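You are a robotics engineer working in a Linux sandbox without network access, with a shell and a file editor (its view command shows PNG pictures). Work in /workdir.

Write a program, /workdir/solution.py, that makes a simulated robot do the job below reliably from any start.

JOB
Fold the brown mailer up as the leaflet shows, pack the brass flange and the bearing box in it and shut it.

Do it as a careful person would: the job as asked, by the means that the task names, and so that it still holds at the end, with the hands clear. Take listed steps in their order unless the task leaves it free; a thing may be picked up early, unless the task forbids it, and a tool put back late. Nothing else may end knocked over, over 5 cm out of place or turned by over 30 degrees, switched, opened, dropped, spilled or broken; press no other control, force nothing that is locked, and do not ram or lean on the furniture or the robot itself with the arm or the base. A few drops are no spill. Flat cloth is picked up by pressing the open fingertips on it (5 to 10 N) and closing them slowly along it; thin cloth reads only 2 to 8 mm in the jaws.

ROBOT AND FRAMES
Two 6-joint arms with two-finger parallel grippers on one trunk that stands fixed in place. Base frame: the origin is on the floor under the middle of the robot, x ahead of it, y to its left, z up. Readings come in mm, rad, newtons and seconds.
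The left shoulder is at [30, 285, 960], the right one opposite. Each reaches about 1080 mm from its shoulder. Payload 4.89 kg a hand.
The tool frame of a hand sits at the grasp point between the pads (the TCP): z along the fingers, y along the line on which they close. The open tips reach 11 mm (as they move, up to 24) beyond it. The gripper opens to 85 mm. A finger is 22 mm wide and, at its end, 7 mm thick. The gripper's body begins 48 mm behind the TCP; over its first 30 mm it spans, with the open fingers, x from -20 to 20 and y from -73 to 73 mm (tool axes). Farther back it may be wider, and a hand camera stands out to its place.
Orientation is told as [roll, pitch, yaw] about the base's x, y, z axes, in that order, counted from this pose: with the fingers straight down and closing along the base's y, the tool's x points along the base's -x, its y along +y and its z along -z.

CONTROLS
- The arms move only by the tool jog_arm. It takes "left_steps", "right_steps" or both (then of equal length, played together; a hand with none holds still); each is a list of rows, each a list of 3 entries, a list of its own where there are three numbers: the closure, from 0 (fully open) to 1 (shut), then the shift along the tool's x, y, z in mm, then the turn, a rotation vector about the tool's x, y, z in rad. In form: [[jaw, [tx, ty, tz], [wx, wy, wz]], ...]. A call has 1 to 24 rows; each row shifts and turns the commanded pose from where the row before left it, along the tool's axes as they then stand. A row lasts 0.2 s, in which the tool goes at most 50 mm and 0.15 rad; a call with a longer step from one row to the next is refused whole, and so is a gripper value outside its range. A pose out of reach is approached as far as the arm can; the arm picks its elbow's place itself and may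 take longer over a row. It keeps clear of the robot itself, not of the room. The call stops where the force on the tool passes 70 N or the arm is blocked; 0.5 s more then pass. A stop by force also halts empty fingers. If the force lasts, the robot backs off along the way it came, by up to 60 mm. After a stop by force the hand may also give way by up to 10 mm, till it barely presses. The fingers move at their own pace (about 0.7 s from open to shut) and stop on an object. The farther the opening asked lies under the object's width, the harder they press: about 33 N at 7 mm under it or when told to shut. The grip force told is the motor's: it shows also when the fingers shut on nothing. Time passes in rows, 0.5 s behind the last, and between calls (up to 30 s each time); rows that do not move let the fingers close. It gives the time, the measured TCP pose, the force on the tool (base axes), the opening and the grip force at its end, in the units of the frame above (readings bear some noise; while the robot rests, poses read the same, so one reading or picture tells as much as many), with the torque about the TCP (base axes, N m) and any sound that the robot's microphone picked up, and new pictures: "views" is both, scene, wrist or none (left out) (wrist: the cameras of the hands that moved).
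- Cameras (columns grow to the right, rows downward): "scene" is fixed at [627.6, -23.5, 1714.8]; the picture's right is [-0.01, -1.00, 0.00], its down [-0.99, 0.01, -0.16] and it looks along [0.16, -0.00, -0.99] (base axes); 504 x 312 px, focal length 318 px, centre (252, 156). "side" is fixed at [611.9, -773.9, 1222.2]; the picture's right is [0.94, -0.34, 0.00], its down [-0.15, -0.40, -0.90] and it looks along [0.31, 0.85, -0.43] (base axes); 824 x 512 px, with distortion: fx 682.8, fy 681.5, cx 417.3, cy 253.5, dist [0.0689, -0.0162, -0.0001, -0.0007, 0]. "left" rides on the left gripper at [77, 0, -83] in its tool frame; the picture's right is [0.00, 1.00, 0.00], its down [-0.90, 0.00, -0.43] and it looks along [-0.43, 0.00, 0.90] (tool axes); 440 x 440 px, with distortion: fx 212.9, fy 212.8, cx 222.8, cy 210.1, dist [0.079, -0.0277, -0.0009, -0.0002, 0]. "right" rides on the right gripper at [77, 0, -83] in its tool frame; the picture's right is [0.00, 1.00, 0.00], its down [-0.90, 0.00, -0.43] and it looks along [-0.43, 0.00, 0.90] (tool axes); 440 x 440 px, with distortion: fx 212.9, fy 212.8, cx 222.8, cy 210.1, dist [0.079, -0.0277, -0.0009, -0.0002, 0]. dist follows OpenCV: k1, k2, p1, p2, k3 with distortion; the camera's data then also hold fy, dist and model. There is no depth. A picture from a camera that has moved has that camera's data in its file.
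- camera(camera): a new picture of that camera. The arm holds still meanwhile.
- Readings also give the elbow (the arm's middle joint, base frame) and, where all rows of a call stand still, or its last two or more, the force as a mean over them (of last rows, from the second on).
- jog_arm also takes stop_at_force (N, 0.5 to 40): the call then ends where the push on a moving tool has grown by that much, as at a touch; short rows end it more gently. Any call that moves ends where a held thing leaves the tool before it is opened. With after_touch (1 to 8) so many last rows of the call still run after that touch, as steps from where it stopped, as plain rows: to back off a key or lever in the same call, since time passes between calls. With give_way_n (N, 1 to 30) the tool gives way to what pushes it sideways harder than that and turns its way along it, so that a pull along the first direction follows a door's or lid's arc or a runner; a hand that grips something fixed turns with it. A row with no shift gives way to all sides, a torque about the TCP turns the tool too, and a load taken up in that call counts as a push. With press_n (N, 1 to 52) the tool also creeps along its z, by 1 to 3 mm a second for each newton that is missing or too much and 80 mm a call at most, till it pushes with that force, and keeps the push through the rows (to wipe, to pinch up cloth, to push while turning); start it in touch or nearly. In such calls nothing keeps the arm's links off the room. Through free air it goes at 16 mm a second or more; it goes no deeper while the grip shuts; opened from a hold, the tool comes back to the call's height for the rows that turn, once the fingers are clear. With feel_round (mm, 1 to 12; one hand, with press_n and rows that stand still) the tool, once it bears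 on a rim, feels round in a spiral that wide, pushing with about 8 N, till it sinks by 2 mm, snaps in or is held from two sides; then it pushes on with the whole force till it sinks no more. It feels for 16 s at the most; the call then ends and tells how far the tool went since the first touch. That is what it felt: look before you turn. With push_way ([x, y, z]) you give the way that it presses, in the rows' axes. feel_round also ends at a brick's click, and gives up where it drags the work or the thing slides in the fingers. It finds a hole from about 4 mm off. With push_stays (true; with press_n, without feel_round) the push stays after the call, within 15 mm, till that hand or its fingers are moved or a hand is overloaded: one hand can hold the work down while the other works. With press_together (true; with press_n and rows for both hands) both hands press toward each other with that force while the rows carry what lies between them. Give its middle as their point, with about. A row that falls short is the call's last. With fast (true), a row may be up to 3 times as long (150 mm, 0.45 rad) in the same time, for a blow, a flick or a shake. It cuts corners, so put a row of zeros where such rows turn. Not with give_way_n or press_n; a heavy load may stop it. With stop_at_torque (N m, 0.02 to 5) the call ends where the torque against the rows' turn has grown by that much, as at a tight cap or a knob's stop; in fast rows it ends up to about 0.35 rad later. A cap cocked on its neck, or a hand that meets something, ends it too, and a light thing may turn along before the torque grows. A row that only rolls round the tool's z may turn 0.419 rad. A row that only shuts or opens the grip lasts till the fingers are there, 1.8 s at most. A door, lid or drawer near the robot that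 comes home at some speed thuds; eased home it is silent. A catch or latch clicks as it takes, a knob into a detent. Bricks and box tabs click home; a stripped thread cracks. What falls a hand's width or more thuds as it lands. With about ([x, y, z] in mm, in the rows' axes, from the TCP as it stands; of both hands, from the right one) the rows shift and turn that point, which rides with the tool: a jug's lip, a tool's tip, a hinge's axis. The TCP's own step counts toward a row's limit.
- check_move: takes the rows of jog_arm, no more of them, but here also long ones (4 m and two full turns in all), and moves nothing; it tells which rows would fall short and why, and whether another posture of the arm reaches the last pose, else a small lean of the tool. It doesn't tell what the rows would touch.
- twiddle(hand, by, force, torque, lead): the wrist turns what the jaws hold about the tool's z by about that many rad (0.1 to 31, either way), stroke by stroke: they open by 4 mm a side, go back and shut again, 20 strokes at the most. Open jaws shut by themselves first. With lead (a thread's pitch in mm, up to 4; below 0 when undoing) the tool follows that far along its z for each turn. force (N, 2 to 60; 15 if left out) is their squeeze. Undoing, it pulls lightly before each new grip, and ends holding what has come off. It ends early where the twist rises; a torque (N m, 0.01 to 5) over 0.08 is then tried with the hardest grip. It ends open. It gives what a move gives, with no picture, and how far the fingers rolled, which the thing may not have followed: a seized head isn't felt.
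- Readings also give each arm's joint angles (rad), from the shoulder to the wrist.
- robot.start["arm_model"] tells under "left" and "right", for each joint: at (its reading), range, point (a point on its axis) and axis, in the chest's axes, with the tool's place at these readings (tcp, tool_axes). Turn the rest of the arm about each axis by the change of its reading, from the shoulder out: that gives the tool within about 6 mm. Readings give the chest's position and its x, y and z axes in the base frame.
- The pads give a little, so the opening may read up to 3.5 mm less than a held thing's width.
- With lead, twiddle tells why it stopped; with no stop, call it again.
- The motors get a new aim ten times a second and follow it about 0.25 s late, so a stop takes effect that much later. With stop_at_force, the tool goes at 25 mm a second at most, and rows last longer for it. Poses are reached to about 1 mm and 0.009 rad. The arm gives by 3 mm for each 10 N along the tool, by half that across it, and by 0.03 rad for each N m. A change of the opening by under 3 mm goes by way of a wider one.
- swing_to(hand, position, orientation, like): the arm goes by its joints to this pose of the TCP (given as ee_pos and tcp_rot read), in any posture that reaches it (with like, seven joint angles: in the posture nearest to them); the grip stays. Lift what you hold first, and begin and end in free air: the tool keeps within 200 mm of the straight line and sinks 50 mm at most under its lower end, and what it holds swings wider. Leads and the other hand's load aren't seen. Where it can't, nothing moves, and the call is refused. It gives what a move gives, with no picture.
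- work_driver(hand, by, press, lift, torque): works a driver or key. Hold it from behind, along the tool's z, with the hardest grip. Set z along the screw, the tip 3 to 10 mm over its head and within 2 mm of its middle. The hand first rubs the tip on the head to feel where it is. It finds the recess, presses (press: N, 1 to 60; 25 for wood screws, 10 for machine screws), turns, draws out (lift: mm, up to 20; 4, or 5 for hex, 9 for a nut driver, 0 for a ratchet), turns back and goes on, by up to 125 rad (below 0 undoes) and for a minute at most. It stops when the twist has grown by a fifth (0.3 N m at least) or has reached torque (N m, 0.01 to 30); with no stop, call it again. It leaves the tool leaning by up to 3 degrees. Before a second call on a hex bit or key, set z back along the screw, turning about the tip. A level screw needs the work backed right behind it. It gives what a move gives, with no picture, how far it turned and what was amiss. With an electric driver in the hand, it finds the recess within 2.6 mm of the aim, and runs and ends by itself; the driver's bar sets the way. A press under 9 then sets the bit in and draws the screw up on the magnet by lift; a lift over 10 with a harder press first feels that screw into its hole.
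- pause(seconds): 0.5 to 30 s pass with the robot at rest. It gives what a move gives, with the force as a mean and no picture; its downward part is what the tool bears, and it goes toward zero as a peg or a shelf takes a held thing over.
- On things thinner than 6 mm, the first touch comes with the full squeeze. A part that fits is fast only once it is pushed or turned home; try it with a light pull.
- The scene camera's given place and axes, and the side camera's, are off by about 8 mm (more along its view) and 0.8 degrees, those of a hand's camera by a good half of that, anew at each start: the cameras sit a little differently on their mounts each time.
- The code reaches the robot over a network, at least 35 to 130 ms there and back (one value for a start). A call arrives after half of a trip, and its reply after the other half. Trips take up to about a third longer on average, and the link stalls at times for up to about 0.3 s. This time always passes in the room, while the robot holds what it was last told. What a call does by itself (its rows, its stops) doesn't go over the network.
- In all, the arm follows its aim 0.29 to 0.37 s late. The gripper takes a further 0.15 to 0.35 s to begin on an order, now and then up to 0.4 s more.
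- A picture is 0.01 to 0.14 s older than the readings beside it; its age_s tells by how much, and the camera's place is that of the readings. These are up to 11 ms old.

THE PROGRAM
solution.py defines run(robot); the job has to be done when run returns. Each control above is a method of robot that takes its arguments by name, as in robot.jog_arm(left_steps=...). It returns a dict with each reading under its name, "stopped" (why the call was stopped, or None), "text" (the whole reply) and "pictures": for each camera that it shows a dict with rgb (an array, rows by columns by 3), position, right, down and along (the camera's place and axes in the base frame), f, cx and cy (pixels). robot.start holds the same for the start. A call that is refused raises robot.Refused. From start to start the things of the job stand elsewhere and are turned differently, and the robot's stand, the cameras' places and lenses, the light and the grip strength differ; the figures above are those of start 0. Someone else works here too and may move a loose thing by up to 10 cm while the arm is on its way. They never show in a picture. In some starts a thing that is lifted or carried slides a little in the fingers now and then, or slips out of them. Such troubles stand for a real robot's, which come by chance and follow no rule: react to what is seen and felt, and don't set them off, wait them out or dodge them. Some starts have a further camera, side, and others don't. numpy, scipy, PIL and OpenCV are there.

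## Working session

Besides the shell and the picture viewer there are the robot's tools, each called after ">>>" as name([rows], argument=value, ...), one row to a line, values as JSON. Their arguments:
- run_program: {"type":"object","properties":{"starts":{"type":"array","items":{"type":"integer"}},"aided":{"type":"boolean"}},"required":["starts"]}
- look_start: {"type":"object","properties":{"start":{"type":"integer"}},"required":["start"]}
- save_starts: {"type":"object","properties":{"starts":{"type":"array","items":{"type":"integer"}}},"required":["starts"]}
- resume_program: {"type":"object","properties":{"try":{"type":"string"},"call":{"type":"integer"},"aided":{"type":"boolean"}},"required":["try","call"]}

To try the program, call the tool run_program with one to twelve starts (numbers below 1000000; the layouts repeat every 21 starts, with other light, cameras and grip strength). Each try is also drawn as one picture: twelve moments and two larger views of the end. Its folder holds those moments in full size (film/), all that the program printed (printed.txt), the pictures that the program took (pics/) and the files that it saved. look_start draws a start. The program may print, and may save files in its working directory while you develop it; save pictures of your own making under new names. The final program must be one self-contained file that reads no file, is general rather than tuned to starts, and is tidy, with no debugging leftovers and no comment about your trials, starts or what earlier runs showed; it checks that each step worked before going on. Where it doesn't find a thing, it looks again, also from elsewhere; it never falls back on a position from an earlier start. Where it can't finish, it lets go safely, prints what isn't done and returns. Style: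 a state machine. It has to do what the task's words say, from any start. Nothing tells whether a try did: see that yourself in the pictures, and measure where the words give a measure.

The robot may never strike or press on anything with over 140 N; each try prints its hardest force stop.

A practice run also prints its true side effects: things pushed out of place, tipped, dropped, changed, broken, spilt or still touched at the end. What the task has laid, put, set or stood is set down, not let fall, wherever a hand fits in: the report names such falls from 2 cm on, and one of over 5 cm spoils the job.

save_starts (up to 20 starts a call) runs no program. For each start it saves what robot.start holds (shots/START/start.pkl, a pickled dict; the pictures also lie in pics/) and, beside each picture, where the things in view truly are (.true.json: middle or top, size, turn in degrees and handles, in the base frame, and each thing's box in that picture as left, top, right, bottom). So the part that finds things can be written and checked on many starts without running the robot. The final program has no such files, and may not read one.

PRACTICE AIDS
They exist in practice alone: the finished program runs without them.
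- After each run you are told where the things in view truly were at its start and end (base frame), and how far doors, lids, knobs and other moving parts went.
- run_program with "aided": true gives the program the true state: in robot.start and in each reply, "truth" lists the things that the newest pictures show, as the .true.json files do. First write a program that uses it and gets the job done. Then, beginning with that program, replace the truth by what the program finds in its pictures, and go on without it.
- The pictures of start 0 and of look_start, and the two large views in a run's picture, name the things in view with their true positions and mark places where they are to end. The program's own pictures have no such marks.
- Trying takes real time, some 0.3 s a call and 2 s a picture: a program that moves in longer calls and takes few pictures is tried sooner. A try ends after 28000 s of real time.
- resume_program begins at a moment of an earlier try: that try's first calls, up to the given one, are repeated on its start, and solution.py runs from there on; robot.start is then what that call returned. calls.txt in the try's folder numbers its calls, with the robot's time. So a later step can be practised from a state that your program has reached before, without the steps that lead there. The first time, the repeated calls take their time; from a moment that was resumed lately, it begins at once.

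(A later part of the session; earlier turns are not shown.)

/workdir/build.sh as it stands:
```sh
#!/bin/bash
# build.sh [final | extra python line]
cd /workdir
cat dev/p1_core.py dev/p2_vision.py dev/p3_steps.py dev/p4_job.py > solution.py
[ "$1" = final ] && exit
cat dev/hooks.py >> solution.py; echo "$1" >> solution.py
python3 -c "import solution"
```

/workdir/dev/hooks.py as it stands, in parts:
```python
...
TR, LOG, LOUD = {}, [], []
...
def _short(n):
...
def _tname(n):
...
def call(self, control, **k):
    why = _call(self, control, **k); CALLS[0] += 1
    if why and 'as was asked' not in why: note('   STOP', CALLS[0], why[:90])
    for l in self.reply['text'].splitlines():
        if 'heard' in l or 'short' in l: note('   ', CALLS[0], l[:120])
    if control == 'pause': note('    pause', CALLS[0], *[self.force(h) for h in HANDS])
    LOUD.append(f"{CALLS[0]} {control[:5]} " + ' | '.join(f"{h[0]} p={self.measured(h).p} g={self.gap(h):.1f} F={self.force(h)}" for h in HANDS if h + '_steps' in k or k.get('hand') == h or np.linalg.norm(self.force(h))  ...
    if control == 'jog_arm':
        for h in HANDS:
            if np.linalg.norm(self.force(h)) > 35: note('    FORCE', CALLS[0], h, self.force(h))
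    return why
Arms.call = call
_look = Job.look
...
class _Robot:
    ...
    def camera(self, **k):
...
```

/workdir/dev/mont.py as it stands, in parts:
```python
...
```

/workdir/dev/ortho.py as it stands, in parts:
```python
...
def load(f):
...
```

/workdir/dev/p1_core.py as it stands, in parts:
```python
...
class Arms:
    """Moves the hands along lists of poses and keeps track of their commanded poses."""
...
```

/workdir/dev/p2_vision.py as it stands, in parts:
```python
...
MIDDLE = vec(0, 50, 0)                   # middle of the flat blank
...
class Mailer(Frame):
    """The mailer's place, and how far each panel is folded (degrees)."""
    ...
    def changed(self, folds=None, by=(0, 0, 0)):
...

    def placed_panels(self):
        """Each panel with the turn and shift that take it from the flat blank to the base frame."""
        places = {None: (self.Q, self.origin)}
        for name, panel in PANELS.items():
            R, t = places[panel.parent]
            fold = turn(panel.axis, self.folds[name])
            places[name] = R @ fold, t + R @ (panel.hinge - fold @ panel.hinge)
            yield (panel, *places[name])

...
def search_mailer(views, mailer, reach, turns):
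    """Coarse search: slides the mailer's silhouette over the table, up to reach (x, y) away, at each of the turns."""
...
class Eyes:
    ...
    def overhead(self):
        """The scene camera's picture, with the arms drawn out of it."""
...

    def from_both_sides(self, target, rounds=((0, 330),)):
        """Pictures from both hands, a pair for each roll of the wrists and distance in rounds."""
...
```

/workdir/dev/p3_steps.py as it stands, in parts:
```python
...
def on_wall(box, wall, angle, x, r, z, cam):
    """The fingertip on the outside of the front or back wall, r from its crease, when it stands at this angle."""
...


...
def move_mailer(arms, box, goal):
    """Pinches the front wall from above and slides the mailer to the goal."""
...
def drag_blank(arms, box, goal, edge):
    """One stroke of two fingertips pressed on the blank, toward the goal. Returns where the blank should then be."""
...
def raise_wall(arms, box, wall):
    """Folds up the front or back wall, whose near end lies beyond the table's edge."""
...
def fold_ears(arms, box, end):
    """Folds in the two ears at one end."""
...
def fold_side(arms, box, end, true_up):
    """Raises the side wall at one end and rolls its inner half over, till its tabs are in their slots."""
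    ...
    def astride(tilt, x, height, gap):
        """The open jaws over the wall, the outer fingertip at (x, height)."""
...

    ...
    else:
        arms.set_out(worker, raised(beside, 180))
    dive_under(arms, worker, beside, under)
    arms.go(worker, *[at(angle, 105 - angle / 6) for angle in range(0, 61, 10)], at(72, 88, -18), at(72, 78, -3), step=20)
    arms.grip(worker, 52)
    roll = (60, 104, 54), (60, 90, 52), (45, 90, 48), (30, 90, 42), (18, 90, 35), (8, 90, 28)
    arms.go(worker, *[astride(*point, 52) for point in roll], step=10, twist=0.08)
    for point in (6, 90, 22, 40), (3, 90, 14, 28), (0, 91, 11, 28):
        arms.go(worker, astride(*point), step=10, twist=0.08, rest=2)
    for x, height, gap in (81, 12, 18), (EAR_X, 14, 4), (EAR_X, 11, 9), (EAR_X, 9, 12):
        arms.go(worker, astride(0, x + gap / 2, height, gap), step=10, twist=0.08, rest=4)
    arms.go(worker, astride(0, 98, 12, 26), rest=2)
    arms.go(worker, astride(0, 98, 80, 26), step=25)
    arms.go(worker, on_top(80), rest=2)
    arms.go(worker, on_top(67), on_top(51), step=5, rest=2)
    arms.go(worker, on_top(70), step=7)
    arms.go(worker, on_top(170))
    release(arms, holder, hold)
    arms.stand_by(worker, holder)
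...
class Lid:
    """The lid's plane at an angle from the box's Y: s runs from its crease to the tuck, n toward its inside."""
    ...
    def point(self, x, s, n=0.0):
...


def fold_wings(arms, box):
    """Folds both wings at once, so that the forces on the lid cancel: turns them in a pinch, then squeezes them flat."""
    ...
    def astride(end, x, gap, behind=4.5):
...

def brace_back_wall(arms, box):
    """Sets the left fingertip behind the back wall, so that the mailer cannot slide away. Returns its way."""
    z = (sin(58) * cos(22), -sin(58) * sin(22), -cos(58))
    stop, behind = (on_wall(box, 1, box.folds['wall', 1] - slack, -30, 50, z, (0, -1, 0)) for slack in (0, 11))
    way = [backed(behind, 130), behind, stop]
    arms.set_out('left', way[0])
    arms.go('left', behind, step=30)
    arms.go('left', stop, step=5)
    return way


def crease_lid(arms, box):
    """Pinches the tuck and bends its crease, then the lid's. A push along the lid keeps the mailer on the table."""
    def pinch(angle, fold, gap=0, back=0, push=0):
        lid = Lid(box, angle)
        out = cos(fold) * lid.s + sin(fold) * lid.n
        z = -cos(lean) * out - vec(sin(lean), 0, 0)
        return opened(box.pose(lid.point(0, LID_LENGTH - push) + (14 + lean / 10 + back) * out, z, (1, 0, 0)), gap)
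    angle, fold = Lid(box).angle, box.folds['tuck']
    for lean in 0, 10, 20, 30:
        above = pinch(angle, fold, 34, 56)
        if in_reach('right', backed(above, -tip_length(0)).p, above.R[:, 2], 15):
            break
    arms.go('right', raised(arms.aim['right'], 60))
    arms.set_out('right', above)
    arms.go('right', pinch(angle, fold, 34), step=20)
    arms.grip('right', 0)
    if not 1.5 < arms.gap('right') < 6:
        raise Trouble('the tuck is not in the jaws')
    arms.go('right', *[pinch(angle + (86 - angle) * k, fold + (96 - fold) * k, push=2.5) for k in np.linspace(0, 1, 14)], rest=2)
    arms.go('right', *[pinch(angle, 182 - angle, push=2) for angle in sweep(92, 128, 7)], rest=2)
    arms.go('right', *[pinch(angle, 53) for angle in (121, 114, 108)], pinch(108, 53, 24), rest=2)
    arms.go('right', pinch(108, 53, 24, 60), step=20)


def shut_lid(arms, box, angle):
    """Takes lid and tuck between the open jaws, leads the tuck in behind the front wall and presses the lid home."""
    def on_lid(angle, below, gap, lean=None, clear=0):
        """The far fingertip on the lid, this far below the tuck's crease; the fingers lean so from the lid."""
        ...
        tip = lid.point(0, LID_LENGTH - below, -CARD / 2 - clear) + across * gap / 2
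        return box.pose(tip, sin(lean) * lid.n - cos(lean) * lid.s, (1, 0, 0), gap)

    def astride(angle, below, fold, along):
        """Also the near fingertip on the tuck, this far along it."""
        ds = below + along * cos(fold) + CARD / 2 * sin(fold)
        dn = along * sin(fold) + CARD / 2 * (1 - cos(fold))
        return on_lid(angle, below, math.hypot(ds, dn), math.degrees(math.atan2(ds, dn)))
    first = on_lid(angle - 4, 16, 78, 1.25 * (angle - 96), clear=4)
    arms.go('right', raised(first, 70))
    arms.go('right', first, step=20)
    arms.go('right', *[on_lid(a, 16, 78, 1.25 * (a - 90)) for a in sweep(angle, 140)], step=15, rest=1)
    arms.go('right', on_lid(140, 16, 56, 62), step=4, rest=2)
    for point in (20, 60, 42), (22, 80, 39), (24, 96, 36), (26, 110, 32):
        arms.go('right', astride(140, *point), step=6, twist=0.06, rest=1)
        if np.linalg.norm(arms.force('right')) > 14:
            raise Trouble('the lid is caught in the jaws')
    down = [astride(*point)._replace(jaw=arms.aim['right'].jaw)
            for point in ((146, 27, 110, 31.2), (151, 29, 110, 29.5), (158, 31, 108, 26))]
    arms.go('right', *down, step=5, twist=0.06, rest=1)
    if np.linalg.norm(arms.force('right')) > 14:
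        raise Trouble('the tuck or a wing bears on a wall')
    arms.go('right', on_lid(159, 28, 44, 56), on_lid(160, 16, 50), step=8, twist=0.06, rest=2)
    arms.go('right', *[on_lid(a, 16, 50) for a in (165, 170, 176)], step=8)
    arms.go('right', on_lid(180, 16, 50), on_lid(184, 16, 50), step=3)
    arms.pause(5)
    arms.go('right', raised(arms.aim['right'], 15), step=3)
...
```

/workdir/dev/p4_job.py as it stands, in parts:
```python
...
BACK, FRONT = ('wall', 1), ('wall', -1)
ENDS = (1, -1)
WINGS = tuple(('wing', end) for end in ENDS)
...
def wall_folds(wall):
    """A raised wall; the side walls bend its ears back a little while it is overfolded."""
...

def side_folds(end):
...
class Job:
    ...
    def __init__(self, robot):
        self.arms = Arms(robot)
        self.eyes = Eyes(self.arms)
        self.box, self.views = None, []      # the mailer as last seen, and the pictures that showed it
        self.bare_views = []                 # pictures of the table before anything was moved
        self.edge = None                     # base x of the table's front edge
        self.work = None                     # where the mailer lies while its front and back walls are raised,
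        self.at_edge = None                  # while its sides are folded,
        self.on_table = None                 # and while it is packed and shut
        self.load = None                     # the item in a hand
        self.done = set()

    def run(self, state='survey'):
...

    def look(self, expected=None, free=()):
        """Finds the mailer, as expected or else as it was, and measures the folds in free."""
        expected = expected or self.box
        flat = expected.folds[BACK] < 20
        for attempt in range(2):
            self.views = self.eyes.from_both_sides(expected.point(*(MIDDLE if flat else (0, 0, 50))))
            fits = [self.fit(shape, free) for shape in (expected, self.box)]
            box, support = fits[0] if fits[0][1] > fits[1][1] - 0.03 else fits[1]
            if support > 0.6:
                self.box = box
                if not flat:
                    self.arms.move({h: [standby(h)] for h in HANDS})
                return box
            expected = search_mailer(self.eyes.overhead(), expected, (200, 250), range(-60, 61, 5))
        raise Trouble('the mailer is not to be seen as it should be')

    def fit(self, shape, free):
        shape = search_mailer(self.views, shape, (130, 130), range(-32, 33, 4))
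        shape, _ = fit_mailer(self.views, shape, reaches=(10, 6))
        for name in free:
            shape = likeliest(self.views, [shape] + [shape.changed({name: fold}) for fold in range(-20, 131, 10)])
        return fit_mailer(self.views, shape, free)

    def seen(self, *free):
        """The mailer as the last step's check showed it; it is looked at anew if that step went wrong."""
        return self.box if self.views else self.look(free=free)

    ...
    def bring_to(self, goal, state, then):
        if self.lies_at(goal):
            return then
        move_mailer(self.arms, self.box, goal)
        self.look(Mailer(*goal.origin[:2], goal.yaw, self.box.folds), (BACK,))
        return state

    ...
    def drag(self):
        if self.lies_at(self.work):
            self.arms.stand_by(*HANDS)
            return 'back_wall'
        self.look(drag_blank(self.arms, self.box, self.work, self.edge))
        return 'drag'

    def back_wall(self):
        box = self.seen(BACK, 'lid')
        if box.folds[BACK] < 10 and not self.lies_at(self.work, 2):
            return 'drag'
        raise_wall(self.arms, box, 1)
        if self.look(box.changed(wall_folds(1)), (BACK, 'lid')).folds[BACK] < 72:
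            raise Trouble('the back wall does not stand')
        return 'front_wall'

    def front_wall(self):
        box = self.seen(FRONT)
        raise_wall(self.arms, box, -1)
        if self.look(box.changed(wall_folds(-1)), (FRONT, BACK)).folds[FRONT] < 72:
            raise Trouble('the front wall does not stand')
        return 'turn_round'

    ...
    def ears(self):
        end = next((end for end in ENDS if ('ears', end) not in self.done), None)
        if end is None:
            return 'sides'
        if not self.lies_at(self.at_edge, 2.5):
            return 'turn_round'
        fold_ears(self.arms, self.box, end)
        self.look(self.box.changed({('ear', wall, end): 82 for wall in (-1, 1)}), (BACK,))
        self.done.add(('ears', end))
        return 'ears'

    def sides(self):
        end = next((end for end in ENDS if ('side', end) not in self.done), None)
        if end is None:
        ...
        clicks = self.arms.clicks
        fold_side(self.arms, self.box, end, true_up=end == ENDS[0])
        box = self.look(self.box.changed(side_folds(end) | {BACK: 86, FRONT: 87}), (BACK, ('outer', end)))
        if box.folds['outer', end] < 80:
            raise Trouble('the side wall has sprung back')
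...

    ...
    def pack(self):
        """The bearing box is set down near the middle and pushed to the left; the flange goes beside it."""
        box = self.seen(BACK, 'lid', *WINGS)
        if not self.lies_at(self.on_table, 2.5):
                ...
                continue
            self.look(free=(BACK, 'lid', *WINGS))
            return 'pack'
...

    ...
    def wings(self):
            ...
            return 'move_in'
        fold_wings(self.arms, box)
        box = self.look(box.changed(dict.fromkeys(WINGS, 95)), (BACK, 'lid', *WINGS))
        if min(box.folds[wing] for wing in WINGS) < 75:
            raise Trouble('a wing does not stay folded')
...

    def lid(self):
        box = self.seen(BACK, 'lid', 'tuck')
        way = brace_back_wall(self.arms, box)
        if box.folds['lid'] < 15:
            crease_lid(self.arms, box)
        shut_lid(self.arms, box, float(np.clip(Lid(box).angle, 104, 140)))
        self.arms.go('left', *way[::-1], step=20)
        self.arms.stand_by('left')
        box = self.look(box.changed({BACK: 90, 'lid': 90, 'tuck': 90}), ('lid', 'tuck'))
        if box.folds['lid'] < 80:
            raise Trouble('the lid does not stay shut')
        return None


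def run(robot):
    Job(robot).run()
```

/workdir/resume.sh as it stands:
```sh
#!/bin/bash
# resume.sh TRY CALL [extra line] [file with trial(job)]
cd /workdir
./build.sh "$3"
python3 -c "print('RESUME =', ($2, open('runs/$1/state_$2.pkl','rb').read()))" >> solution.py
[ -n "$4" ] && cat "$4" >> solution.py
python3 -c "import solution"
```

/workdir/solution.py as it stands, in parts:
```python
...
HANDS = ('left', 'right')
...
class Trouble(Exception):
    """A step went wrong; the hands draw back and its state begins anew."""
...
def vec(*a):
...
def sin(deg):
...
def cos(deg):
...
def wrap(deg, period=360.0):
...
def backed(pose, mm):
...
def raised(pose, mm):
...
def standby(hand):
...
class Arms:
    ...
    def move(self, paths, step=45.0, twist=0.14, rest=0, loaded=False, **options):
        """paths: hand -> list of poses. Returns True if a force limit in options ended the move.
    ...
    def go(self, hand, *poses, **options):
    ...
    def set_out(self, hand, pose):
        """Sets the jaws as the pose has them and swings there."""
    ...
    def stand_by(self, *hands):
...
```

```bash
cd /workdir && python3 dev/mont.py view/a.png 3 1.0 runs/047_start16/pics/408_left.png runs/047_start16/pics/445_left.png runs/047_start16/pics/446_right.png && awk '$1>=400 && $1<=425' runs/047_start16/loud.txt | cut -c1-160; awk '$1>=418 && $1<=440' runs/047_start11/loud.txt | cut -c1-160
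```

```text
400 jog_a l p=[520.8 329.9 960.4] g=0.1 F=[-0.2  0.   0.5] | r p=[ 519.9 -329.9  961.4] g=0.0 F=[ 0.4  0.3 -0.8]
401 swing l p=[ 540.   111.1 1072.6] g=0.1 F=[-0.1  0.2  0.3]
402 swing r p=[ 540.5 -172.4 1073.6] g=0.0 F=[ 0.7  0.5 -0.6]
405 jog_a l p=[519.1 332.6 960.9] g=0.1 F=[0.4 0.7 0.9] | r p=[ 520.4 -331.8  960.1] g=0.0 F=[ 0.2  0.5 -0.6]
406 swing l p=[764.6 118.2 870.7] g=0.1 F=[ 1.1  0.4 -0.7]
407 jog_a l p=[721.8  16.1 802.5] g=0.1 F=[ 0.3 -0.3  0.1]
408 jog_a l p=[710.7  17.3 804.3] g=0.1 F=[ 1.3 -1.3  0.3]
409 jog_a r p=[596.6 -31.3 956.1] g=78.5 F=[-0.5 -0.1 -0.2]
410 jog_a r p=[594.9 -31.  885.3] g=78.5 F=[ 0.1 -0.9 -0.4]
411 jog_a r p=[589.3 -30.8 879.9] g=78.5 F=[-0.4  0.1 -0.2]
412 jog_a r p=[601.1 -31.  884.3] g=55.7 F=[ 0.1 -0.  -0.2]
413 jog_a r p=[599.1 -30.7 875.3] g=55.7 F=[0.6 0.6 0.6]
414 jog_a r p=[599.  -31.1 870.9] g=50.1 F=[-0.1  0.5  0.3]
415 jog_a r p=[601.8 -30.5 868.4] g=43.8 F=[-1.3  0.1  1. ]
416 jog_a r p=[606.2 -31.  867.4] g=36.5 F=[0.8 0.5 1. ]
417 jog_a r p=[596.7 -30.  843.3] g=36.5 F=[ 0.9 -0.4  0.2]
418 jog_a r p=[583.1 -29.8 854.2] g=50.3 F=[ 0.3 -0.   0.5]
419 jog_a r p=[577.7 -30.3 830. ] g=50.3 F=[-0.2 -0.2  2. ]
420 jog_a r p=[579.8 -30.4 822.5] g=52.0 F=[ 2.9 -1.4 10.4]
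421 pause r p=[579.7 -30.3 822.2] g=52.0 F=[ 2.3 -2.  10.8]
422 jog_a r p=[577.6 -29.9 831.9] g=50.1 F=[-0.1  0.4  1.3]
423 jog_a r p=[577.7 -30.4 931.2] g=50.1 F=[-0.6  0.5 -0.8]
424 swing r p=[ 519.8 -329.8  960.3] g=50.1 F=[-0.1  0.5  0.3]
425 jog_a l p=[764.4 118.5 869.3] g=0.1 F=[ 0.4 -0.4  0.1]
418 jog_a l p=[521.  330.3 959.2] g=0.0 F=[0.3 0.7 0.6] | r p=[ 519.7 -331.7  960.6] g=0.0 F=[-0.2  0.4 -0.1]
419 swing l p=[872.4 123.8 871.4] g=0.0 F=[-0.1 -0.6  0.6]
420 jog_a l p=[829.1  22.3 801.5] g=0.0 F=[0.4 0.7 1.2]
421 jog_a l p=[818.5  22.3 804.3] g=0.0 F=[ 0.6 -0.8  0. ]
422 jog_a r p=[702.7 -24.5 954.9] g=78.0 F=[ 1.   0.  -0.4]
423 jog_a r p=[702.3 -24.7 885.5] g=78.0 F=[ 0.3 -0.6 -1.1]
424 jog_a r p=[696.4 -24.  880.8] g=78.0 F=[-0.2 -0.2 -0.1]
425 jog_a r p=[708.3 -24.9 884.1] g=56.0 F=[ 0.1 -0.1 -0.1]
426 jog_a r p=[706.5 -25.  874.9] g=56.0 F=[-1.  -0.4  0.2]
427 jog_a r p=[707.1 -24.8 870.2] g=50.3 F=[-1.5 -0.3  0.8]
428 jog_a r p=[709.5 -24.9 867.6] g=43.4 F=[-2.3  0.8  1. ]
429 jog_a r p=[713.  -25.  866.3] g=36.3 F=[-3.7  0.9  0.9]
430 jog_a l p=[818.3  22.2 804.6] g=0.0 F=[2.8 0.8 1.1] | r p=[704.6 -24.8 842.2] g=36.3 F=[-1.   0.   1.4]
431 jog_a r p=[690.3 -24.5 853. ] g=50.4 F=[-0.1  0.2  0.1]
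432 jog_a r p=[685.3 -24.4 829.8] g=50.4 F=[ 1.4 -0.8  1.4]
433 jog_a r p=[685.2 -24.  818.6] g=50.4 F=[-0.4 -0.2  4.9]
434 pause r p=[685.2 -24.  818.5] g=50.4 F=[-0.5 -0.4  4.6]
435 jog_a r p=[684.2 -24.9 831.5] g=50.4 F=[0.2 0.1 0. ]
436 jog_a r p=[683.9 -23.7 931.9] g=50.4 F=[-0.3 -0.1 -1. ]
437 swing r p=[ 519.9 -329.9  960.2] g=50.4 F=[-0.2  0.1  0.2]
438 jog_a l p=[873.1 124.3 871.4] g=0.0 F=[-1.   0.1  0.5]
439 swing l p=[520.1 330.4 959.8] g=0.0 F=[ 0.9 -0.6 -0.1]
440 swing l p=[ 649.5  115.9 1073.1] g=0.0 F=[0.6 0.3 0.5]
```

View /workdir/view/a.png

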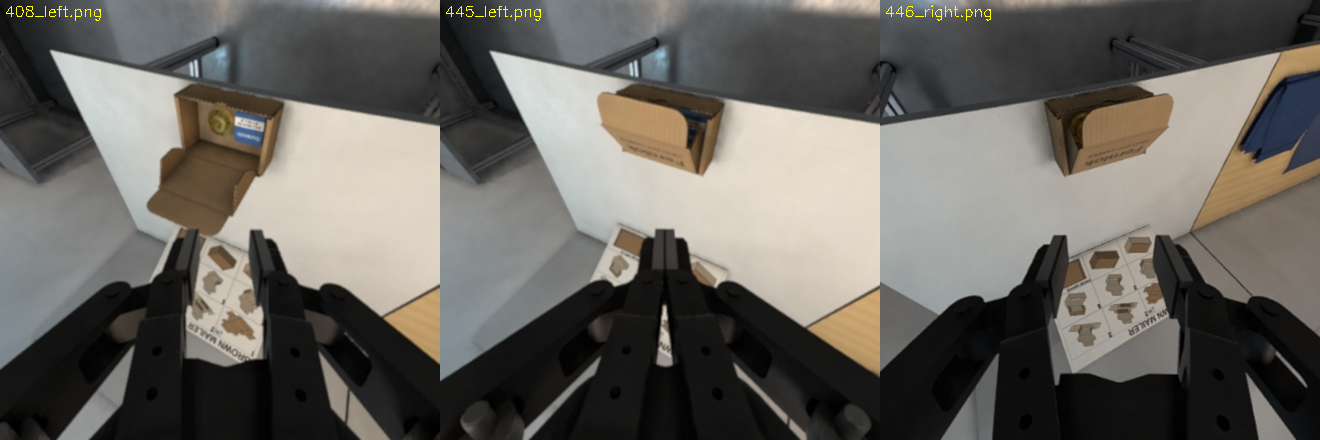

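```bash
cd /workdir && python3 - <<'E'
s=open('dev/hooks.py').read()
s=s.replace("""    return why
Arms.call = call""","""    if SPY and control in ('jog_arm', 'pause') and (SPY[0] + '_steps' in k or control == 'pause'):
        keep = self.reply
        for cam in SPY[1]: self.robot.camera(camera=cam)
        t = TR.get('')
        LOUD.append('      ' + (f"{np.array(t['centre'][:2])} {t['yaw']:.1f} " if t else '') + ' '.join(f"{_short(n)}={TR[_tname(n)]['now']:.0f}" for n in SPY[2] if _tname(n) in TR))
    return why
SPY = None
Arms.call = call""")
open('dev/hooks.py','w').write(s)
E
cat > dev/trial.py <<'E'
def trial(job):
    global SPY
    box = job.seen(BACK, 'lid', 'tuck')
    way = brace_back_wall(job.arms, box)
    SPY = ('right', ('right', 'scene'), (BACK, FRONT, 'lid', 'tuck', *WINGS))
    crease_lid(job.arms, box)
    shut_lid(job.arms, box, float(np.clip(Lid(box).angle, 104, 140)))
E
./resume.sh 047_start16 365 "" dev/trial.py; python3 - <<'E'
import json,glob
for f in sorted(glob.glob('/workdir/shots/*/pics/*scene.true.json'))[:1]:
    print(f); print(json.dumps(json.load(open(f)))[:1500])
E
```

```text
/workdir/shots/0/pics/000_scene.true.json
{"time_s": 0.0, "things": [{"name": "brown mailer", "centre": [730.0, -39.0, 741.0], "size": [176.0, 108.0, 3.0], "yaw": -104.0, "tilt": 0, "foot_top_z": [740.0, 743.0], "box": [222, 142, 286, 189]}, {"name": "brass flange", "centre": [863.0, -244.0, 748.0], "size": [54.0, 54.0, 17.0], "yaw": -62.0, "tilt": 0, "foot_top_z": [740.0, 757.0], "box": [310, 113, 328, 130]}, {"name": "brown mailer inside", "top": [734.0, -40.0, 743.0], "size": [132.0, 81.0], "yaw": -104.0}, {"name": "bearing box", "centre": [905.0, 182.0, 749.0], "size": [56.0, 56.0, 18.0], "yaw": 33.0, "tilt": 0, "foot_top_z": [740.0, 758.0], "box": [169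, 98, 195, 123]}, {"name": "brown mailer left front ear", "centre": [675.0, 86.0, 741.0], "handles": [[683.0, 103.0, 741.0]], "moves": "turns", "axis": [0.97, -0.23, 0.0], "pivot": [668.0, 63.0, 741.0], "now": -0.0, "shut_open": [90.0, 0.0], "box": [203, 175, 222, 195]}, {"name": "brown mailer front wall", "centre": [649.0, -19.0, 741.0], "moves": "turns", "axis": [0.23, 0.97, 0.0], "pivot": [677.0, -26.0, 741.0], "now": -0.0, "shut_open": [90.0, 0.0], "box": [218, 177, 278, 208]}, {"name": "brown mailer left wall top", "centre": [765.0, 108.0, 741.0], "moves": "turns", "axis": [0.97, -0.23, 0.0], "pivot": [764.0, 104.0, 741.0], "now": 0.0, "shut_open": [90.0, 0.0], "box": [201, 139, 211, 171]}, {"name": "brown mailer left inner wall", "centre": [773.0, 139.0, 741.0], "handles": [[778.0, 160.0, 741.0]], "moves": "turns", "axis": [0.97, -0.23, 0.0], "pivot": [766.0,
```

>>> resume_program(try="047_start16", call=365, aided=true)

```text
start 16: the program ran to its end; ended at 724 s after 83 calls; force stops 0; side effects: none; picture: runs/048_start16/film.png
truly, at the start (base frame, mm): brown mailer middle [803.0, 0.0, 741.0], turned 154.0 degrees; brass flange middle [641.0, -332.0, 748.0], turned 114.0 degrees; brown mailer inside top [801.0, -4.0, 743.0], turned 154.0 degrees; bearing box middle [647.0, 249.0, 749.0], turned -79.0 degrees; brown mailer tuck flap middle [696.0, -219.0, 741.0], turned to -0.0 degrees (shut 90.0, open 0.0); brown mailer lid middle [731.0, -149.0, 741.0], turned to -0.0 degrees (shut 90.0, open 0.0); brown mailer right lid wing middle [642.0, -106.0, 741.0], turned to 0.0 degrees (shut 90.0, open 0.0); brown mailer left lid wing middle [819.0, -193.0, 741.0], turned to 0.0 degrees (shut 90.0, open 0.0); brown mailer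 back wall middle [766.0, -76.0, 741.0], turned to -0.0 degrees (shut 90.0, open 0.0); brown mailer right inner wall middle [638.0, 80.0, 741.0], turned to 0.0 degrees (shut 90.0, open 0.0); brown mailer right back ear middle [669.0, -27.0, 741.0], turned to 0.0 degrees (shut 90.0, open 0.0); brown mailer right wall top middle [667.0, 66.0, 741.0], turned to 0.0 degrees (shut 90.0, open 0.0); brown mailer left back ear middle [865.0, -122.0, 741.0], turned to 0.0 degrees (shut 90.0, open 0.0); brown mailer right front ear middle [741.0, 121.0, 741.0], turned to -0.0 degrees (shut 90.0, open 0.0); brown mailer right outer wall middle [697.0, 51.0, 741.0], turned to -0.0 degrees (shut 90.0, open 0.0); brown mailer left outer wall middle [909.0, -52.0, 741.0], turned to -0.0 degrees (shut 90.0, open 0.0)
truly, at the end (base frame, mm): brown mailer middle [637.0, -27.0, 741.0], turned -90.0 degrees; brass flange middle [637.0, -54.0, 751.0], turned 105.0 degrees; brown mailer inside top [641.0, -27.0, 743.0], turned -90.0 degrees; bearing box middle [631.0, 12.0, 752.0], turned -89.0 degrees; brown mailer back wall middle [690.0, -27.0, 771.0], turned to 91.3 degrees (shut 90.0, open 0.0); brown mailer left back ear middle [666.0, 58.0, 769.0], turned to 89.5 degrees (shut 90.0, open 0.0); brown mailer left lid wing middle [637.0, 48.0, 777.0], turned to 95.0 degrees (shut 90.0, open 0.0); brown mailer left wall top middle [637.0, 58.0, 801.0], turned to 88.4 degrees (shut 90.0, open 0.0); brown mailer lid middle [637.0, -27.0, 798.0], turned to 91.2 degrees (shut 90.0, open 0.0); brown mailer left inner wall middle [637.0, 54.0, 772.0], turned to 90.9 degrees (shut 90.0, open 0.0); brown mailer left outer wall middle [637.0, 61.0, 771.0], turned to 89.5 degrees (shut 90.0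, open 0.0); brown mailer left front ear middle [606.0, 58.0, 770.0], turned to 89.5 degrees (shut 90.0, open 0.0); brown mailer tuck flap middle [585.0, -27.0, 770.0], turned to 88.3 degrees (shut 90.0, open 0.0); brown mailer right back ear middle [666.0, -112.0, 769.0], turned to 89.5 degrees (shut 90.0, open 0.0); brown mailer front wall middle [582.0, -27.0, 771.0], turned to 89.0 degrees (shut 90.0, open 0.0); brown mailer right lid wing middle [637.0, -102.0, 777.0], turned to 96.5 degrees (shut 90.0, open 0.0)
truly, parts that move: brown mailer tuck flap turns from 90 (shut) to 0 (open) degrees: -0 at the start, -0.1 to 107.8 on the way, 88.3 at the end; brown mailer lid turns from 90 (shut) to 0 (open) degrees: -0 at the start, -3.3 to 91.2 on the way, 91.2 at the end; brown mailer right lid wing turns from 90 (shut) to 0 (open) degrees: 0 at the start, 0 to 171.3 on the way, 96.5 at the end; brown mailer left lid wing turns from 90 (shut) to 0 (open) degrees: 0 at the start, 0 to 171.7 on the way, 95 at the end; brown mailer back wall turns from 90 (shut) to 0 (open) degrees: -0 at the start, -0 to 147.7 on the way, 91.3 at the end; brown mailer right inner wall turns from 90 (shut) to 0 (open) degrees: 0 at the start, 0 to 109.5 on the way, 89.7 at the end; brown mailer right back ear turns from 90 (shut) to 0 (open) degrees: 0 at the start, -27.1 to 141.1 on the way, 89.5 at the end; brown mailer right wall top turns from 90 (shut) to 0 (open) degrees: 0 at the start, 0 to 93.6 on the way, 89.5 at the end
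```

```bash
cd /workdir && cat runs/048_start16/log.txt | cut -c1-200; tail -52 runs/048_start16/loud.txt | cut -c1-130
```

```text
  look c371 t=661 [ 59.4 -30.3] -90.6 q=0.91 err=[-0.6  0.7] -0.6 wall+=87 lid=-6/-1 tuck=1/1 | ear--=90 ear-+=90
   STOP 418 stopped in row 4 (right hand): the held thing left the tool; the commanded pose is now the
    pause 439 [-0.1  0.  -0.1] [-0.1 -0.5  5.8]
373 jog_a l p=[724.9  17.1 798.8] g=0.0 F=[ 0.  -0.1 -0.2]
374 jog_a l p=[714.2  18.2 803.1] g=0.0 F=[ 0.8 -0.6  0.8]
375 jog_a r p=[ 518.8 -328.5 1019.6] g=0.1 F=[-0.3  0.   0.1]
      [636. -31.] -90.0 wall+=85 wall-=89 lid=-1 tuck=1 wing+=97 wing-=95
378 jog_a r p=[ 518.9 -328.4 1019.5] g=33.9 F=[ 0.  -0.1 -0. ]
      [636. -31.] -90.0 wall+=85 wall-=89 lid=-1 tuck=1 wing+=97 wing-=95
381 swing r p=[721.  -30.9 997.2] g=33.9 F=[ 0.1  0.1 -0.4]
382 jog_a r p=[714.7 -32.1 942.8] g=33.9 F=[0.7 0.  0.4]
      [636. -31.] -90.0 wall+=85 wall-=89 lid=-1 tuck=1 wing+=97 wing-=95
385 jog_a r p=[714.5 -32.2 942.7] g=3.3 F=[-0.4 -0.4  0.2]
      [636. -30.] -90.0 wall+=85 wall-=89 lid=-3 tuck=1 wing+=97 wing-=95
388 jog_a r p=[662.2 -30.5 903. ] g=2.7 F=[-0.5  1.4  4.5]
      [636. -29.] -90.0 wall+=85 wall-=89 lid=1 tuck=96 wing+=97 wing-=95
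391 jog_a r p=[590.9 -30.4 882.9] g=2.7 F=[-5.4 -1.1 10.6]
      [636. -29.] -90.0 wall+=88 wall-=89 lid=38 tuck=58 wing+=97 wing-=95
394 jog_a r p=[625.7 -30.3 911.2] g=24.1 F=[-0.1  0.  -0.1]
      [638. -28.] -90.0 wall+=88 wall-=89 lid=17 tuck=50 wing+=97 wing-=95
397 jog_a r p=[569.7 -29.4 931.8] g=24.1 F=[-0.6  0.7  0. ]
      [638. -28.] -90.0 wall+=88 wall-=89 lid=17 tuck=49 wing+=97 wing-=95
400 jog_a r p=[646.1 -30.1 972.9] g=78.5 F=[0.9 0.5 0. ]
      [638. -28.] -90.0 wall+=88 wall-=89 lid=17 tuck=49 wing+=97 wing-=95
403 jog_a r p=[644.7 -29.6 902.9] g=78.5 F=[ 0.3 -0.5 -0.5]
      [638. -28.] -90.0 wall+=88 wall-=89 lid=17 tuck=49 wing+=97 wing-=95
406 jog_a r p=[591.8 -30.3 880.7] g=78.9 F=[1.4 1.6 1.9]
      [638. -28.] -90.0 wall+=91 wall-=89 lid=46 tuck=49 wing+=97 wing-=95
409 jog_a r p=[604.  -29.6 884.9] g=56.0 F=[ 0.5 -0.1  1.5]
      [633. -28.] -90.0 wall+=91 wall-=89 lid=44 tuck=51 wing+=97 wing-=95
412 jog_a r p=[601.9 -30.8 875.7] g=56.0 F=[-0.2 -0.4  1.6]
      [633. -28.] -90.0 wall+=91 wall-=89 lid=45 tuck=71 wing+=97 wing-=95
415 jog_a r p=[603.  -30.9 870.6] g=50.6 F=[-1.5 -0.1  2.5]
      [634. -28.] -90.0 wall+=91 wall-=89 lid=45 tuck=89 wing+=97 wing-=95
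418 jog_a r p=[603.8 -29.7 868.6] g=46.7 F=[-0.7  0.3  2.9] stopped in row 4 (right hand): the held thing left the tool;
      [638. -27.] -90.0 wall+=91 wall-=89 lid=47 tuck=94 wing+=97 wing-=95
421 jog_a r p=[605.8 -29.8 867.6] g=44.6 F=[-2.1  0.6  2.8]
      [639. -27.] -90.0 wall+=91 wall-=89 lid=47 tuck=97 wing+=97 wing-=95
424 jog_a r p=[610.3 -29.9 867.7] g=36.9 F=[-2.1 -1.6  3.2]
      [642. -27.] -90.0 wall+=91 wall-=89 lid=47 tuck=108 wing+=97 wing-=95
427 jog_a r p=[599.5 -29.3 843.3] g=36.8 F=[-3.1 -0.8  4.4]
      [642. -27.] -90.0 wall+=91 wall-=89 lid=65 tuck=104 wing+=97 wing-=95
430 jog_a r p=[587.6 -29.3 853.3] g=50.4 F=[ 1.4 -0.4  1.1]
      [637. -27.] -90.0 wall+=91 wall-=89 lid=66 tuck=104 wing+=96 wing-=95
433 jog_a r p=[582.1 -30.  829.4] g=49.8 F=[-0.1 -0.6  1.9]
      [637. -27.] -90.0 wall+=91 wall-=89 lid=84 tuck=95 wing+=96 wing-=95
436 jog_a r p=[581.7 -29.1 818.4] g=50.5 F=[ 0.3 -0.4  6.1]
      [637. -27.] -90.0 wall+=91 wall-=89 lid=91 tuck=88 wing+=96 wing-=95
439 pause r p=[581.6 -29.1 818.4] g=50.5 F=[-0.1 -0.5  5.8]
      [637. -27.] -90.0 wall+=91 wall-=89 lid=91 tuck=88 wing+=96 wing-=95
442 jog_a r p=[581.  -30.2 831.5] g=50.0 F=[ 0.7  0.4 -0.8]
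      [637. -27.] -90.0 wall+=91 wall-=89 lid=91 tuck=88 wing+=96 wing-=95
445 jog_a r p=[581.3 -28.5 931.1] g=50.0 F=[-0.3  0.5  1.1]
      [637. -27.] -90.0 wall+=91 wall-=89 lid=91 tuck=88 wing+=96 wing-=95
448 swing r p=[ 520.2 -330.2  960.4] g=50.0 F=[-0.2 -0.2  0.7]
```

```bash
cd /workdir && grep -n -B3 -A8 STOP runs/047_start14/log.txt | cut -c1-200 | head -40; c=$(grep -m1 STOP runs/047_start14/log.txt | awk '{print $2}'); awk -v c=$c '$1>=c-8 && $1<=c+3' runs/047_start14/loud.txt | cut -c1-260; echo; c=$(grep -m1 'STOP.*70' runs/041_start5/log.txt | awk '{print $2}'); grep STOP runs/041_start5/log.txt;  awk -v c=$c '$1>=c-5 && $1<=c+1' runs/041_start5/loud.txt | cut -c1-260
```

```text
35-  look c190 t=386 [11.7 -3.1] -89.7 q=0.96 err=[-0.3 -0.1] 0.3 wall+=80/86 | wall-=79
36-ears c190
37-sides c190
38:   STOP 214 stopped in row 3 (left hand): the force on the tool passed its limit at 70 N (the readings
39-  TROUBLE 214 stopped in row 3 (left hand): the force on the tool passed its limit a [-29.7   1.9  28.5] [79.6 -6.1 36.6]
40-sides c221
41-  TROUBLE 235 the mailer is not to be seen as it should be [-504.3 -256.5  260. ] [ 495.  -261.8  259.4]
42-sides c242
43-  TROUBLE 256 the mailer is not to be seen as it should be [-504.2 -256.7  260. ] [ 495.2 -262.4  259.5]
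44-sides c263
45-  TROUBLE 277 the mailer is not to be seen as it should be [-504.2 -256.6  260.2] [ 495.6 -261.9  259.9]
46-sides c284
206 jog_a l p=[591.4  26.3 767.7] g=0.0 F=[-1.7 -0.3 28.5] | r p=[ 549.8 -252.8  720. ] g=0.3 F=[0.5 0.2 0.5]
207 jog_a l p=[591.4  26.3 767.7] g=0.0 F=[-1.1 -0.3 27.4] | r p=[ 550.  -217.3  721.3] g=0.3 F=[-0.5  0.2 -0.2]
208 jog_a l p=[591.5  26.3 767.7] g=0.0 F=[-2.4 -0.9 28.6] | r p=[ 583.4 -144.7  828.2] g=0.3 F=[-0.5 -0.7  0.8]
209 jog_a l p=[591.5  26.3 767.7] g=0.0 F=[-1.2 -0.1 28.3] | r p=[ 583.4 -144.7  828.5] g=52.3 F=[-0.1 -0.8 -0.5]
210 jog_a l p=[591.5  26.4 767.7] g=0.0 F=[-0.6  0.7 27.4] | r p=[585.7 -69.9 793.3] g=53.2 F=[-0.7  0.8  1.8]
211 jog_a l p=[591.5  26.3 767.7] g=0.0 F=[-1.3 -0.3 28. ] | r p=[586.1 -74.3 787.7] g=40.6 F=[0.5 0.2 1.4]
212 jog_a l p=[591.5  26.4 767.7] g=0.0 F=[-0.9  0.  28.2] | r p=[584.9 -80.1 779.1] g=27.3 F=[-0.1 -1.   1.8]
213 jog_a l p=[591.5  26.1 767.9] g=0.0 F=[-0.9 -0.1 28.2] | r p=[583.3 -79.5 774.8] g=28.3 F=[0.6 0.9 1.1]
214 jog_a l p=[591.4  26.6 768.5] g=0.0 F=[-1.8 -0.1 33.1] | r p=[584.  -82.7 776.6] g=21.9 F=[-2.2  7.6  0.9] stopped in row 3 (left hand): the force on the tool passed i
215 jog_a r p=[583.9 -82.6 776.8] g=34.2 F=[0.  0.5 0.7]
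216 jog_a r p=[577.  -81.1 865.8] g=34.2 F=[-0.2  0.  -0.5]
217 jog_a r p=[ 578.8  -83.  1001. ] g=34.2 F=[-0.4 -0.1 -0.2]

   STOP 32 stopped in row 1 (right hand): the held thing left the tool; the commanded pose is now the
   STOP 208 stopped in row 3 (right hand): the held thing left the tool; the commanded pose is now the
   STOP 244 stopped in row 3 (right hand): the force on the tool passed its limit at 70 N (the reading
   STOP 378 stopped in row 4 (left hand): the held thing left the tool; the commanded pose is now the 
   STOP 408 stopped in row 2 (right hand): the held thing left the tool; the commanded pose is now theawk: fatal: cannot open file `runs/041_start5/loud.txt' for reading: No such file or directory
```

```bash
cd /workdir && grep -h -E 'FORCE|STOP' runs/041_start*/log.txt runs/047_start*/log.txt | grep -v 'left the tool' | cut -c1-150; head -3 runs/047_start14/calls.txt | cut -c1-300; grep -n -i 'stop' runs/047_start14/calls.txt | cut -c1-400 | tail -5
```

```text
   STOP 96 stopped in row 9 (left hand): the force on the tool passed its limit at 70 N (the readings
   STOP 53 stopped in row 8 (left hand): the force on the tool passed its limit at 70 N (the readings
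   STOP 244 stopped in row 3 (right hand): the force on the tool passed its limit at 70 N (the reading
   STOP 214 stopped in row 3 (left hand): the force on the tool passed its limit at 70 N (the readings
1 1.6 s jog_arm
2 3.2 s swing_to
3 5.0 s swing_to
```

```bash
cd /workdir && cp solution.py dev/sol_047.py && python3 - <<'E'
import re
p='dev/p3_steps.py'; s=open(p).read()

s=s.replace("""        arms.go(worker, astride(*point), step=10, twist=0.08, rest=2)
    for x, height, gap in (81""","""        arms.go(worker, astride(*point), step=10, twist=0.08, rest=2)
    arms.go(holder, raised(hold[-1], -4), step=5)        # just off the floor, which jerks as the tabs scrape over it
    for x, height, gap in (81""")

old=s[s.index("def brace_back_wall"):s.index("def crease_lid")]
new='''def behind_back_wall(box, slack=0):
    """The left fingertip behind the top of the back wall, where it keeps the mailer from sliding away."""
    z = (sin(58) * cos(22), -sin(58) * sin(22), -cos(58))
    return on_wall(box, 1, box.folds['wall', 1] - slack, -30, 50, z, (0, -1, 0))


def brace_back_wall(arms, box):
    """Sets the left fingertip behind the back wall. Returns its way."""
    way = [backed(behind_back_wall(box, 11), 130), behind_back_wall(box, 11)]
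    arms.set_out('left', way[0])
    arms.go('left', way[1], step=30)
    arms.go('left', behind_back_wall(box), step=5)
    return way


'''
s=s.replace(old,new)
s=s.replace("""    first = on_lid(angle - 4, 16, 78, 1.25 * (angle - 96), clear=4)
""","""    box = box.changed({('wall', 1): 91})                 # the lid, coming down, pulls the back wall upright
    arms.go('left', behind_back_wall(box), step=2)
    first = on_lid(angle - 4, 16, 78, 1.25 * (angle - 96), clear=4)
""")
s=s.replace("for point in (20, 60, 42), (22, 80, 39), (24, 96, 36), (26, 110, 32):","for point in (20, 60, 42), (22, 80, 39), (24, 98, 36), (27, 115, 32):")
s=s.replace("((146, 27, 110, 31.2), (151, 29, 110, 29.5), (158, 31, 108, 26))","((146, 28, 115, 31.2), (151, 30, 115, 29.5), (158, 31, 109, 26))")
open(p,'w').write(s)

p='dev/p2_vision.py'; s=open(p).read()
s=s.replace('''    def placed_panels(self):''','''    def halfway_to(self, other):
        return self.changed({name: (fold + other.folds[name]) / 2 for name, fold in self.folds.items()},
                            vec(*(other.origin - self.origin)[:2], wrap(other.yaw - self.yaw)) / 2)

    def placed_panels(self):''')
open(p,'w').write(s)

p='dev/p4_job.py'; s=open(p).read()
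old=s[s.index("    def look(self"):s.index("    def fit(self")]
new='''    def expect(self, folds):
        self.meant = self.box.changed(folds)

    def look(self, *free):
        """Finds the mailer: as the last step meant to leave it, sprung half back or as it was. Measures the folds in free."""
        shapes = [self.meant, self.box.halfway_to(self.meant), self.box] if self.meant else [self.box]
        flat = shapes[0].folds[BACK] < 20
        for _ in range(2):
            self.views = self.eyes.from_both_sides(shapes[0].point(*(MIDDLE if flat else (0, 0, 50))))
            fits = [self.fit(shape, free) for shape in shapes]
            best = max(support for _, support in fits)
            if best > 0.6:
                self.box, self.meant = next(box for box, support in fits if support > best - 0.03), None
                if not flat:
                    self.arms.move({h: [standby(h)] for h in HANDS})
                return self.box
            above = self.eyes.overhead()
            shapes = [search_mailer(above, shape, (200, 250), range(-60, 61, 5)) for shape in shapes]
        raise Trouble('the mailer is not to be seen as it should be')

'''
s=s.replace(old,new)
s=s.replace("return self.box if self.views else self.look(free=free)","return self.box if self.views else self.look(*free)")
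s=s.replace("""        self.bare_views = []                 #""","""        self.meant = None                    # the mailer as the step under way should leave it
        self.bare_views = []                 #""")
s=s.replace("""        move_mailer(self.arms, self.box, goal)
        self.look(Mailer(*goal.origin[:2], goal.yaw, self.box.folds), (BACK,))
""","""        self.meant = Mailer(*goal.origin[:2], goal.yaw, self.box.folds)
        move_mailer(self.arms, self.box, goal)
        self.look()
""")
s=s.replace("""        self.look(drag_blank(self.arms, self.box, self.work, self.edge))
""","""        self.meant = drag_blank(self.arms, self.box, self.work, self.edge)
        self.look()
""")
s=s.replace("""        raise_wall(self.arms, box, 1)
        if self.look(box.changed(wall_folds(1)), (BACK, 'lid')).folds[BACK] < 72:""","""        self.expect(wall_folds(1))
        raise_wall(self.arms, box, 1)
        if self.look(BACK, 'lid').folds[BACK] < 72:""")
s=s.replace("""        raise_wall(self.arms, box, -1)
        if self.look(box.changed(wall_folds(-1)), (FRONT, BACK)).folds[FRONT] < 72:""","""        self.expect(wall_folds(-1))
        raise_wall(self.arms, box, -1)
        if self.look(FRONT, BACK).folds[FRONT] < 72:""")
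s=s.replace("""        fold_ears(self.arms, self.box, end)
        self.look(self.box.changed({('ear', wall, end): 82 for wall in (-1, 1)}), (BACK,))
""","""        self.expect({('ear', wall, end): 82 for wall in (-1, 1)})
        fold_ears(self.arms, self.box, end)
        self.look(BACK)
""")
s=s.replace("""        fold_side(self.arms, self.box, end, true_up=end == ENDS[0])
        box = self.look(self.box.changed(side_folds(end) | {BACK: 86, FRONT: 87}), (BACK, ('outer', end)))
        if box.folds['outer', end] < 80:""","""        self.expect(side_folds(end) | {BACK: 85.5, FRONT: 88})
        fold_side(self.arms, self.box, end, true_up=end == ENDS[0])
        if self.look(('outer', end)).folds['outer', end] < 80:""")
s=s.replace("box = self.seen(BACK, 'lid', *WINGS)","box = self.seen('lid', *WINGS)")
s=s.replace("self.look(free=(BACK, 'lid', *WINGS))","self.look('lid', *WINGS)")
s=s.replace("""        fold_wings(self.arms, box)
        box = self.look(box.changed(dict.fromkeys(WINGS, 95)), (BACK, 'lid', *WINGS))
""","""        self.expect(dict.fromkeys(WINGS, 95))
        fold_wings(self.arms, box)
        box = self.look('lid', *WINGS)
""")
old=s[s.index("    def lid(self):"):s.index("def run(robot)")]
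new='''    def lid(self):
        box = self.seen('lid', 'tuck')
        self.expect({BACK: 90, 'lid': 90, 'tuck': 90})
        way = brace_back_wall(self.arms, box)
        angle = min(Lid(box).angle, 140)
        if box.folds['tuck'] < 45 or angle < 104:
            crease_lid(self.arms, box)
            angle = 106
        shut_lid(self.arms, box, angle)
        self.arms.go('left', *way[::-1], step=20)
        self.arms.stand_by('left')
        if self.look('lid', 'tuck').folds['lid'] < 80:
            raise Trouble('the lid does not stay shut')
        return None


'''
s=s.replace(old,new)
open(p,'w').write(s)

p='dev/hooks.py'; s=open(p).read()
s=s.replace("""def look(self, expected=None, free=()):
    b = _look(self, expected, free)""","""def look(self, *free):
    b = _look(self, *free)""")
open(p,'w').write(s)
E
grep -n "look(" dev/p4_job.py
cat > dev/trial.py <<'E'
def trial(job):
    global SPY
    SPY = ('right', ('right', 'scene'), (BACK, FRONT, 'lid', 'tuck', *WINGS))
    job.box.folds[BACK] = 85.5
    job.run('lid')
E
./resume.sh 047_start16 365 "" dev/trial.py
```

```text
79:    def look(self, *free):
105:        return self.box if self.views else self.look(*free)
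150:        self.look()
217:        self.look()
226:        if self.look(BACK, 'lid').folds[BACK] < 72:
234:        if self.look(FRONT, BACK).folds[FRONT] < 72:
249:        self.look(BACK)
262:        if self.look(('outer', end)).folds['outer', end] < 80:
286:            self.look('lid', *WINGS)
310:        box = self.look('lid', *WINGS)
326:        if self.look('lid', 'tuck').folds['lid'] < 80:
```

>>> resume_program(try="047_start16", call=365, aided=true)

```text
start 16: the program ran to its end; ended at 732 s after 92 calls; force stops 0; side effects: none; picture: runs/049_start16/film.png
truly, at the start (base frame, mm): brown mailer middle [803.0, 0.0, 741.0], turned 154.0 degrees; brass flange middle [641.0, -332.0, 748.0], turned 114.0 degrees; brown mailer inside top [801.0, -4.0, 743.0], turned 154.0 degrees; bearing box middle [647.0, 249.0, 749.0], turned -79.0 degrees; brown mailer tuck flap middle [696.0, -219.0, 741.0], turned to -0.0 degrees (shut 90.0, open 0.0); brown mailer lid middle [731.0, -149.0, 741.0], turned to -0.0 degrees (shut 90.0, open 0.0); brown mailer right lid wing middle [642.0, -106.0, 741.0], turned to 0.0 degrees (shut 90.0, open 0.0); brown mailer left lid wing middle [819.0, -193.0, 741.0], turned to 0.0 degrees (shut 90.0, open 0.0); brown mailer back wall middle [766.0, -76.0, 741.0], turned to -0.0 degrees (shut 90.0, open 0.0); brown mailer right inner wall middle [638.0, 80.0, 741.0], turned to 0.0 degrees (shut 90.0, open 0.0); brown mailer right back ear middle [669.0, -27.0, 741.0], turned to 0.0 degrees (shut 90.0, open 0.0); brown mailer right wall top middle [667.0, 66.0, 741.0], turned to 0.0 degrees (shut 90.0, open 0.0); brown mailer left back ear middle [865.0, -122.0, 741.0], turned to 0.0 degrees (shut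 90.0, open 0.0); brown mailer right front ear middle [741.0, 121.0, 741.0], turned to -0.0 degrees (shut 90.0, open 0.0); brown mailer right outer wall middle [697.0, 51.0, 741.0], turned to -0.0 degrees (shut 90.0, open 0.0); brown mailer left outer wall middle [909.0, -52.0, 741.0], turned to -0.0 degrees (shut 90.0, open 0.0)
truly, at the end (base frame, mm): brown mailer middle [633.0, -30.0, 741.0], turned -90.0 degrees; bearing box middle [628.0, 9.0, 752.0], turned -90.0 degrees; brown mailer right wall top middle [633.0, -115.0, 801.0], turned to 89.5 degrees (shut 90.0, open 0.0); brown mailer right outer wall middle [633.0, -119.0, 771.0], turned to 89.5 degrees (shut 90.0, open 0.0); brown mailer right inner wall middle [633.0, -112.0, 772.0], turned to 89.8 degrees (shut 90.0, open 0.0); brown mailer right lid wing middle [633.0, -105.0, 777.0], turned to 96.5 degrees (shut 90.0, open 0.0); brown mailer left wall top middle [633.0, 55.0, 801.0], turned to 88.4 degrees (shut 90.0, open 0.0); brown mailer left outer wall middle [633.0, 58.0, 771.0], turned to 89.5 degrees (shut 90.0, open 0.0); brown mailer left inner wall middle [633.0, 51.0, 772.0], turned to 90.9 degrees (shut 90.0, open 0.0); brown mailer left lid wing middle [634.0, 45.0, 777.0], turned to 94.9 degrees (shut 90.0, open 0.0); brown mailer lid middle [633.0, -30.0, 798.0], turned to 91.2 degrees (shut 90.0, open 0.0); brown mailer front wall middle [578.0, -30.0, 771.0], turned to 89.1 degrees (shut 90.0, open 0.0); brown mailer tuck flap middle [581.0, -30.0, 770.0], turned to 88.3 degrees (shut 90.0, open 0.0); brown mailer left back ear middle [663.0, 55.0, 769.0], turned to 89.5 degrees (shut 90.0, open 0.0); brown mailer back wall middle [686.0, -30.0, 771.0], turned to 91.3 degrees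 (shut 90.0, open 0.0); folded blue shorts middle [772.0, 615.0, 764.0], turned -89.0 degrees
truly, parts that move: brown mailer tuck flap turns from 90 (shut) to 0 (open) degrees: -0 at the start, -0.7 to 111.7 on the way, 88.3 at the end; brown mailer lid turns from 90 (shut) to 0 (open) degrees: -0 at the start, -1.9 to 91.2 on the way, 91.2 at the end; brown mailer right lid wing turns from 90 (shut) to 0 (open) degrees: 0 at the start, 0 to 96.8 on the way, 96.5 at the end; brown mailer left lid wing turns from 90 (shut) to 0 (open) degrees: 0 at the start, 0 to 95.2 on the way, 94.9 at the end; brown mailer back wall turns from 90 (shut) to 0 (open) degrees: -0 at the start, -0 to 91.3 on the way, 91.3 at the end; brown mailer right inner wall turns from 90 (shut) to 0 (open) degrees: 0 at the start, 0 to 89.8 on the way, 89.8 at the end; brown mailer right back ear turns from 90 (shut) to 0 (open) degrees: 0 at the start, 0 to 89.5 on the way, 89.5 at the end; brown mailer right wall top turns from 90 (shut) to 0 (open) degrees: 0 at the start, 0 to 89.6 on the way, 89.5 at the end
The mailer is folded, packed and shut.
```

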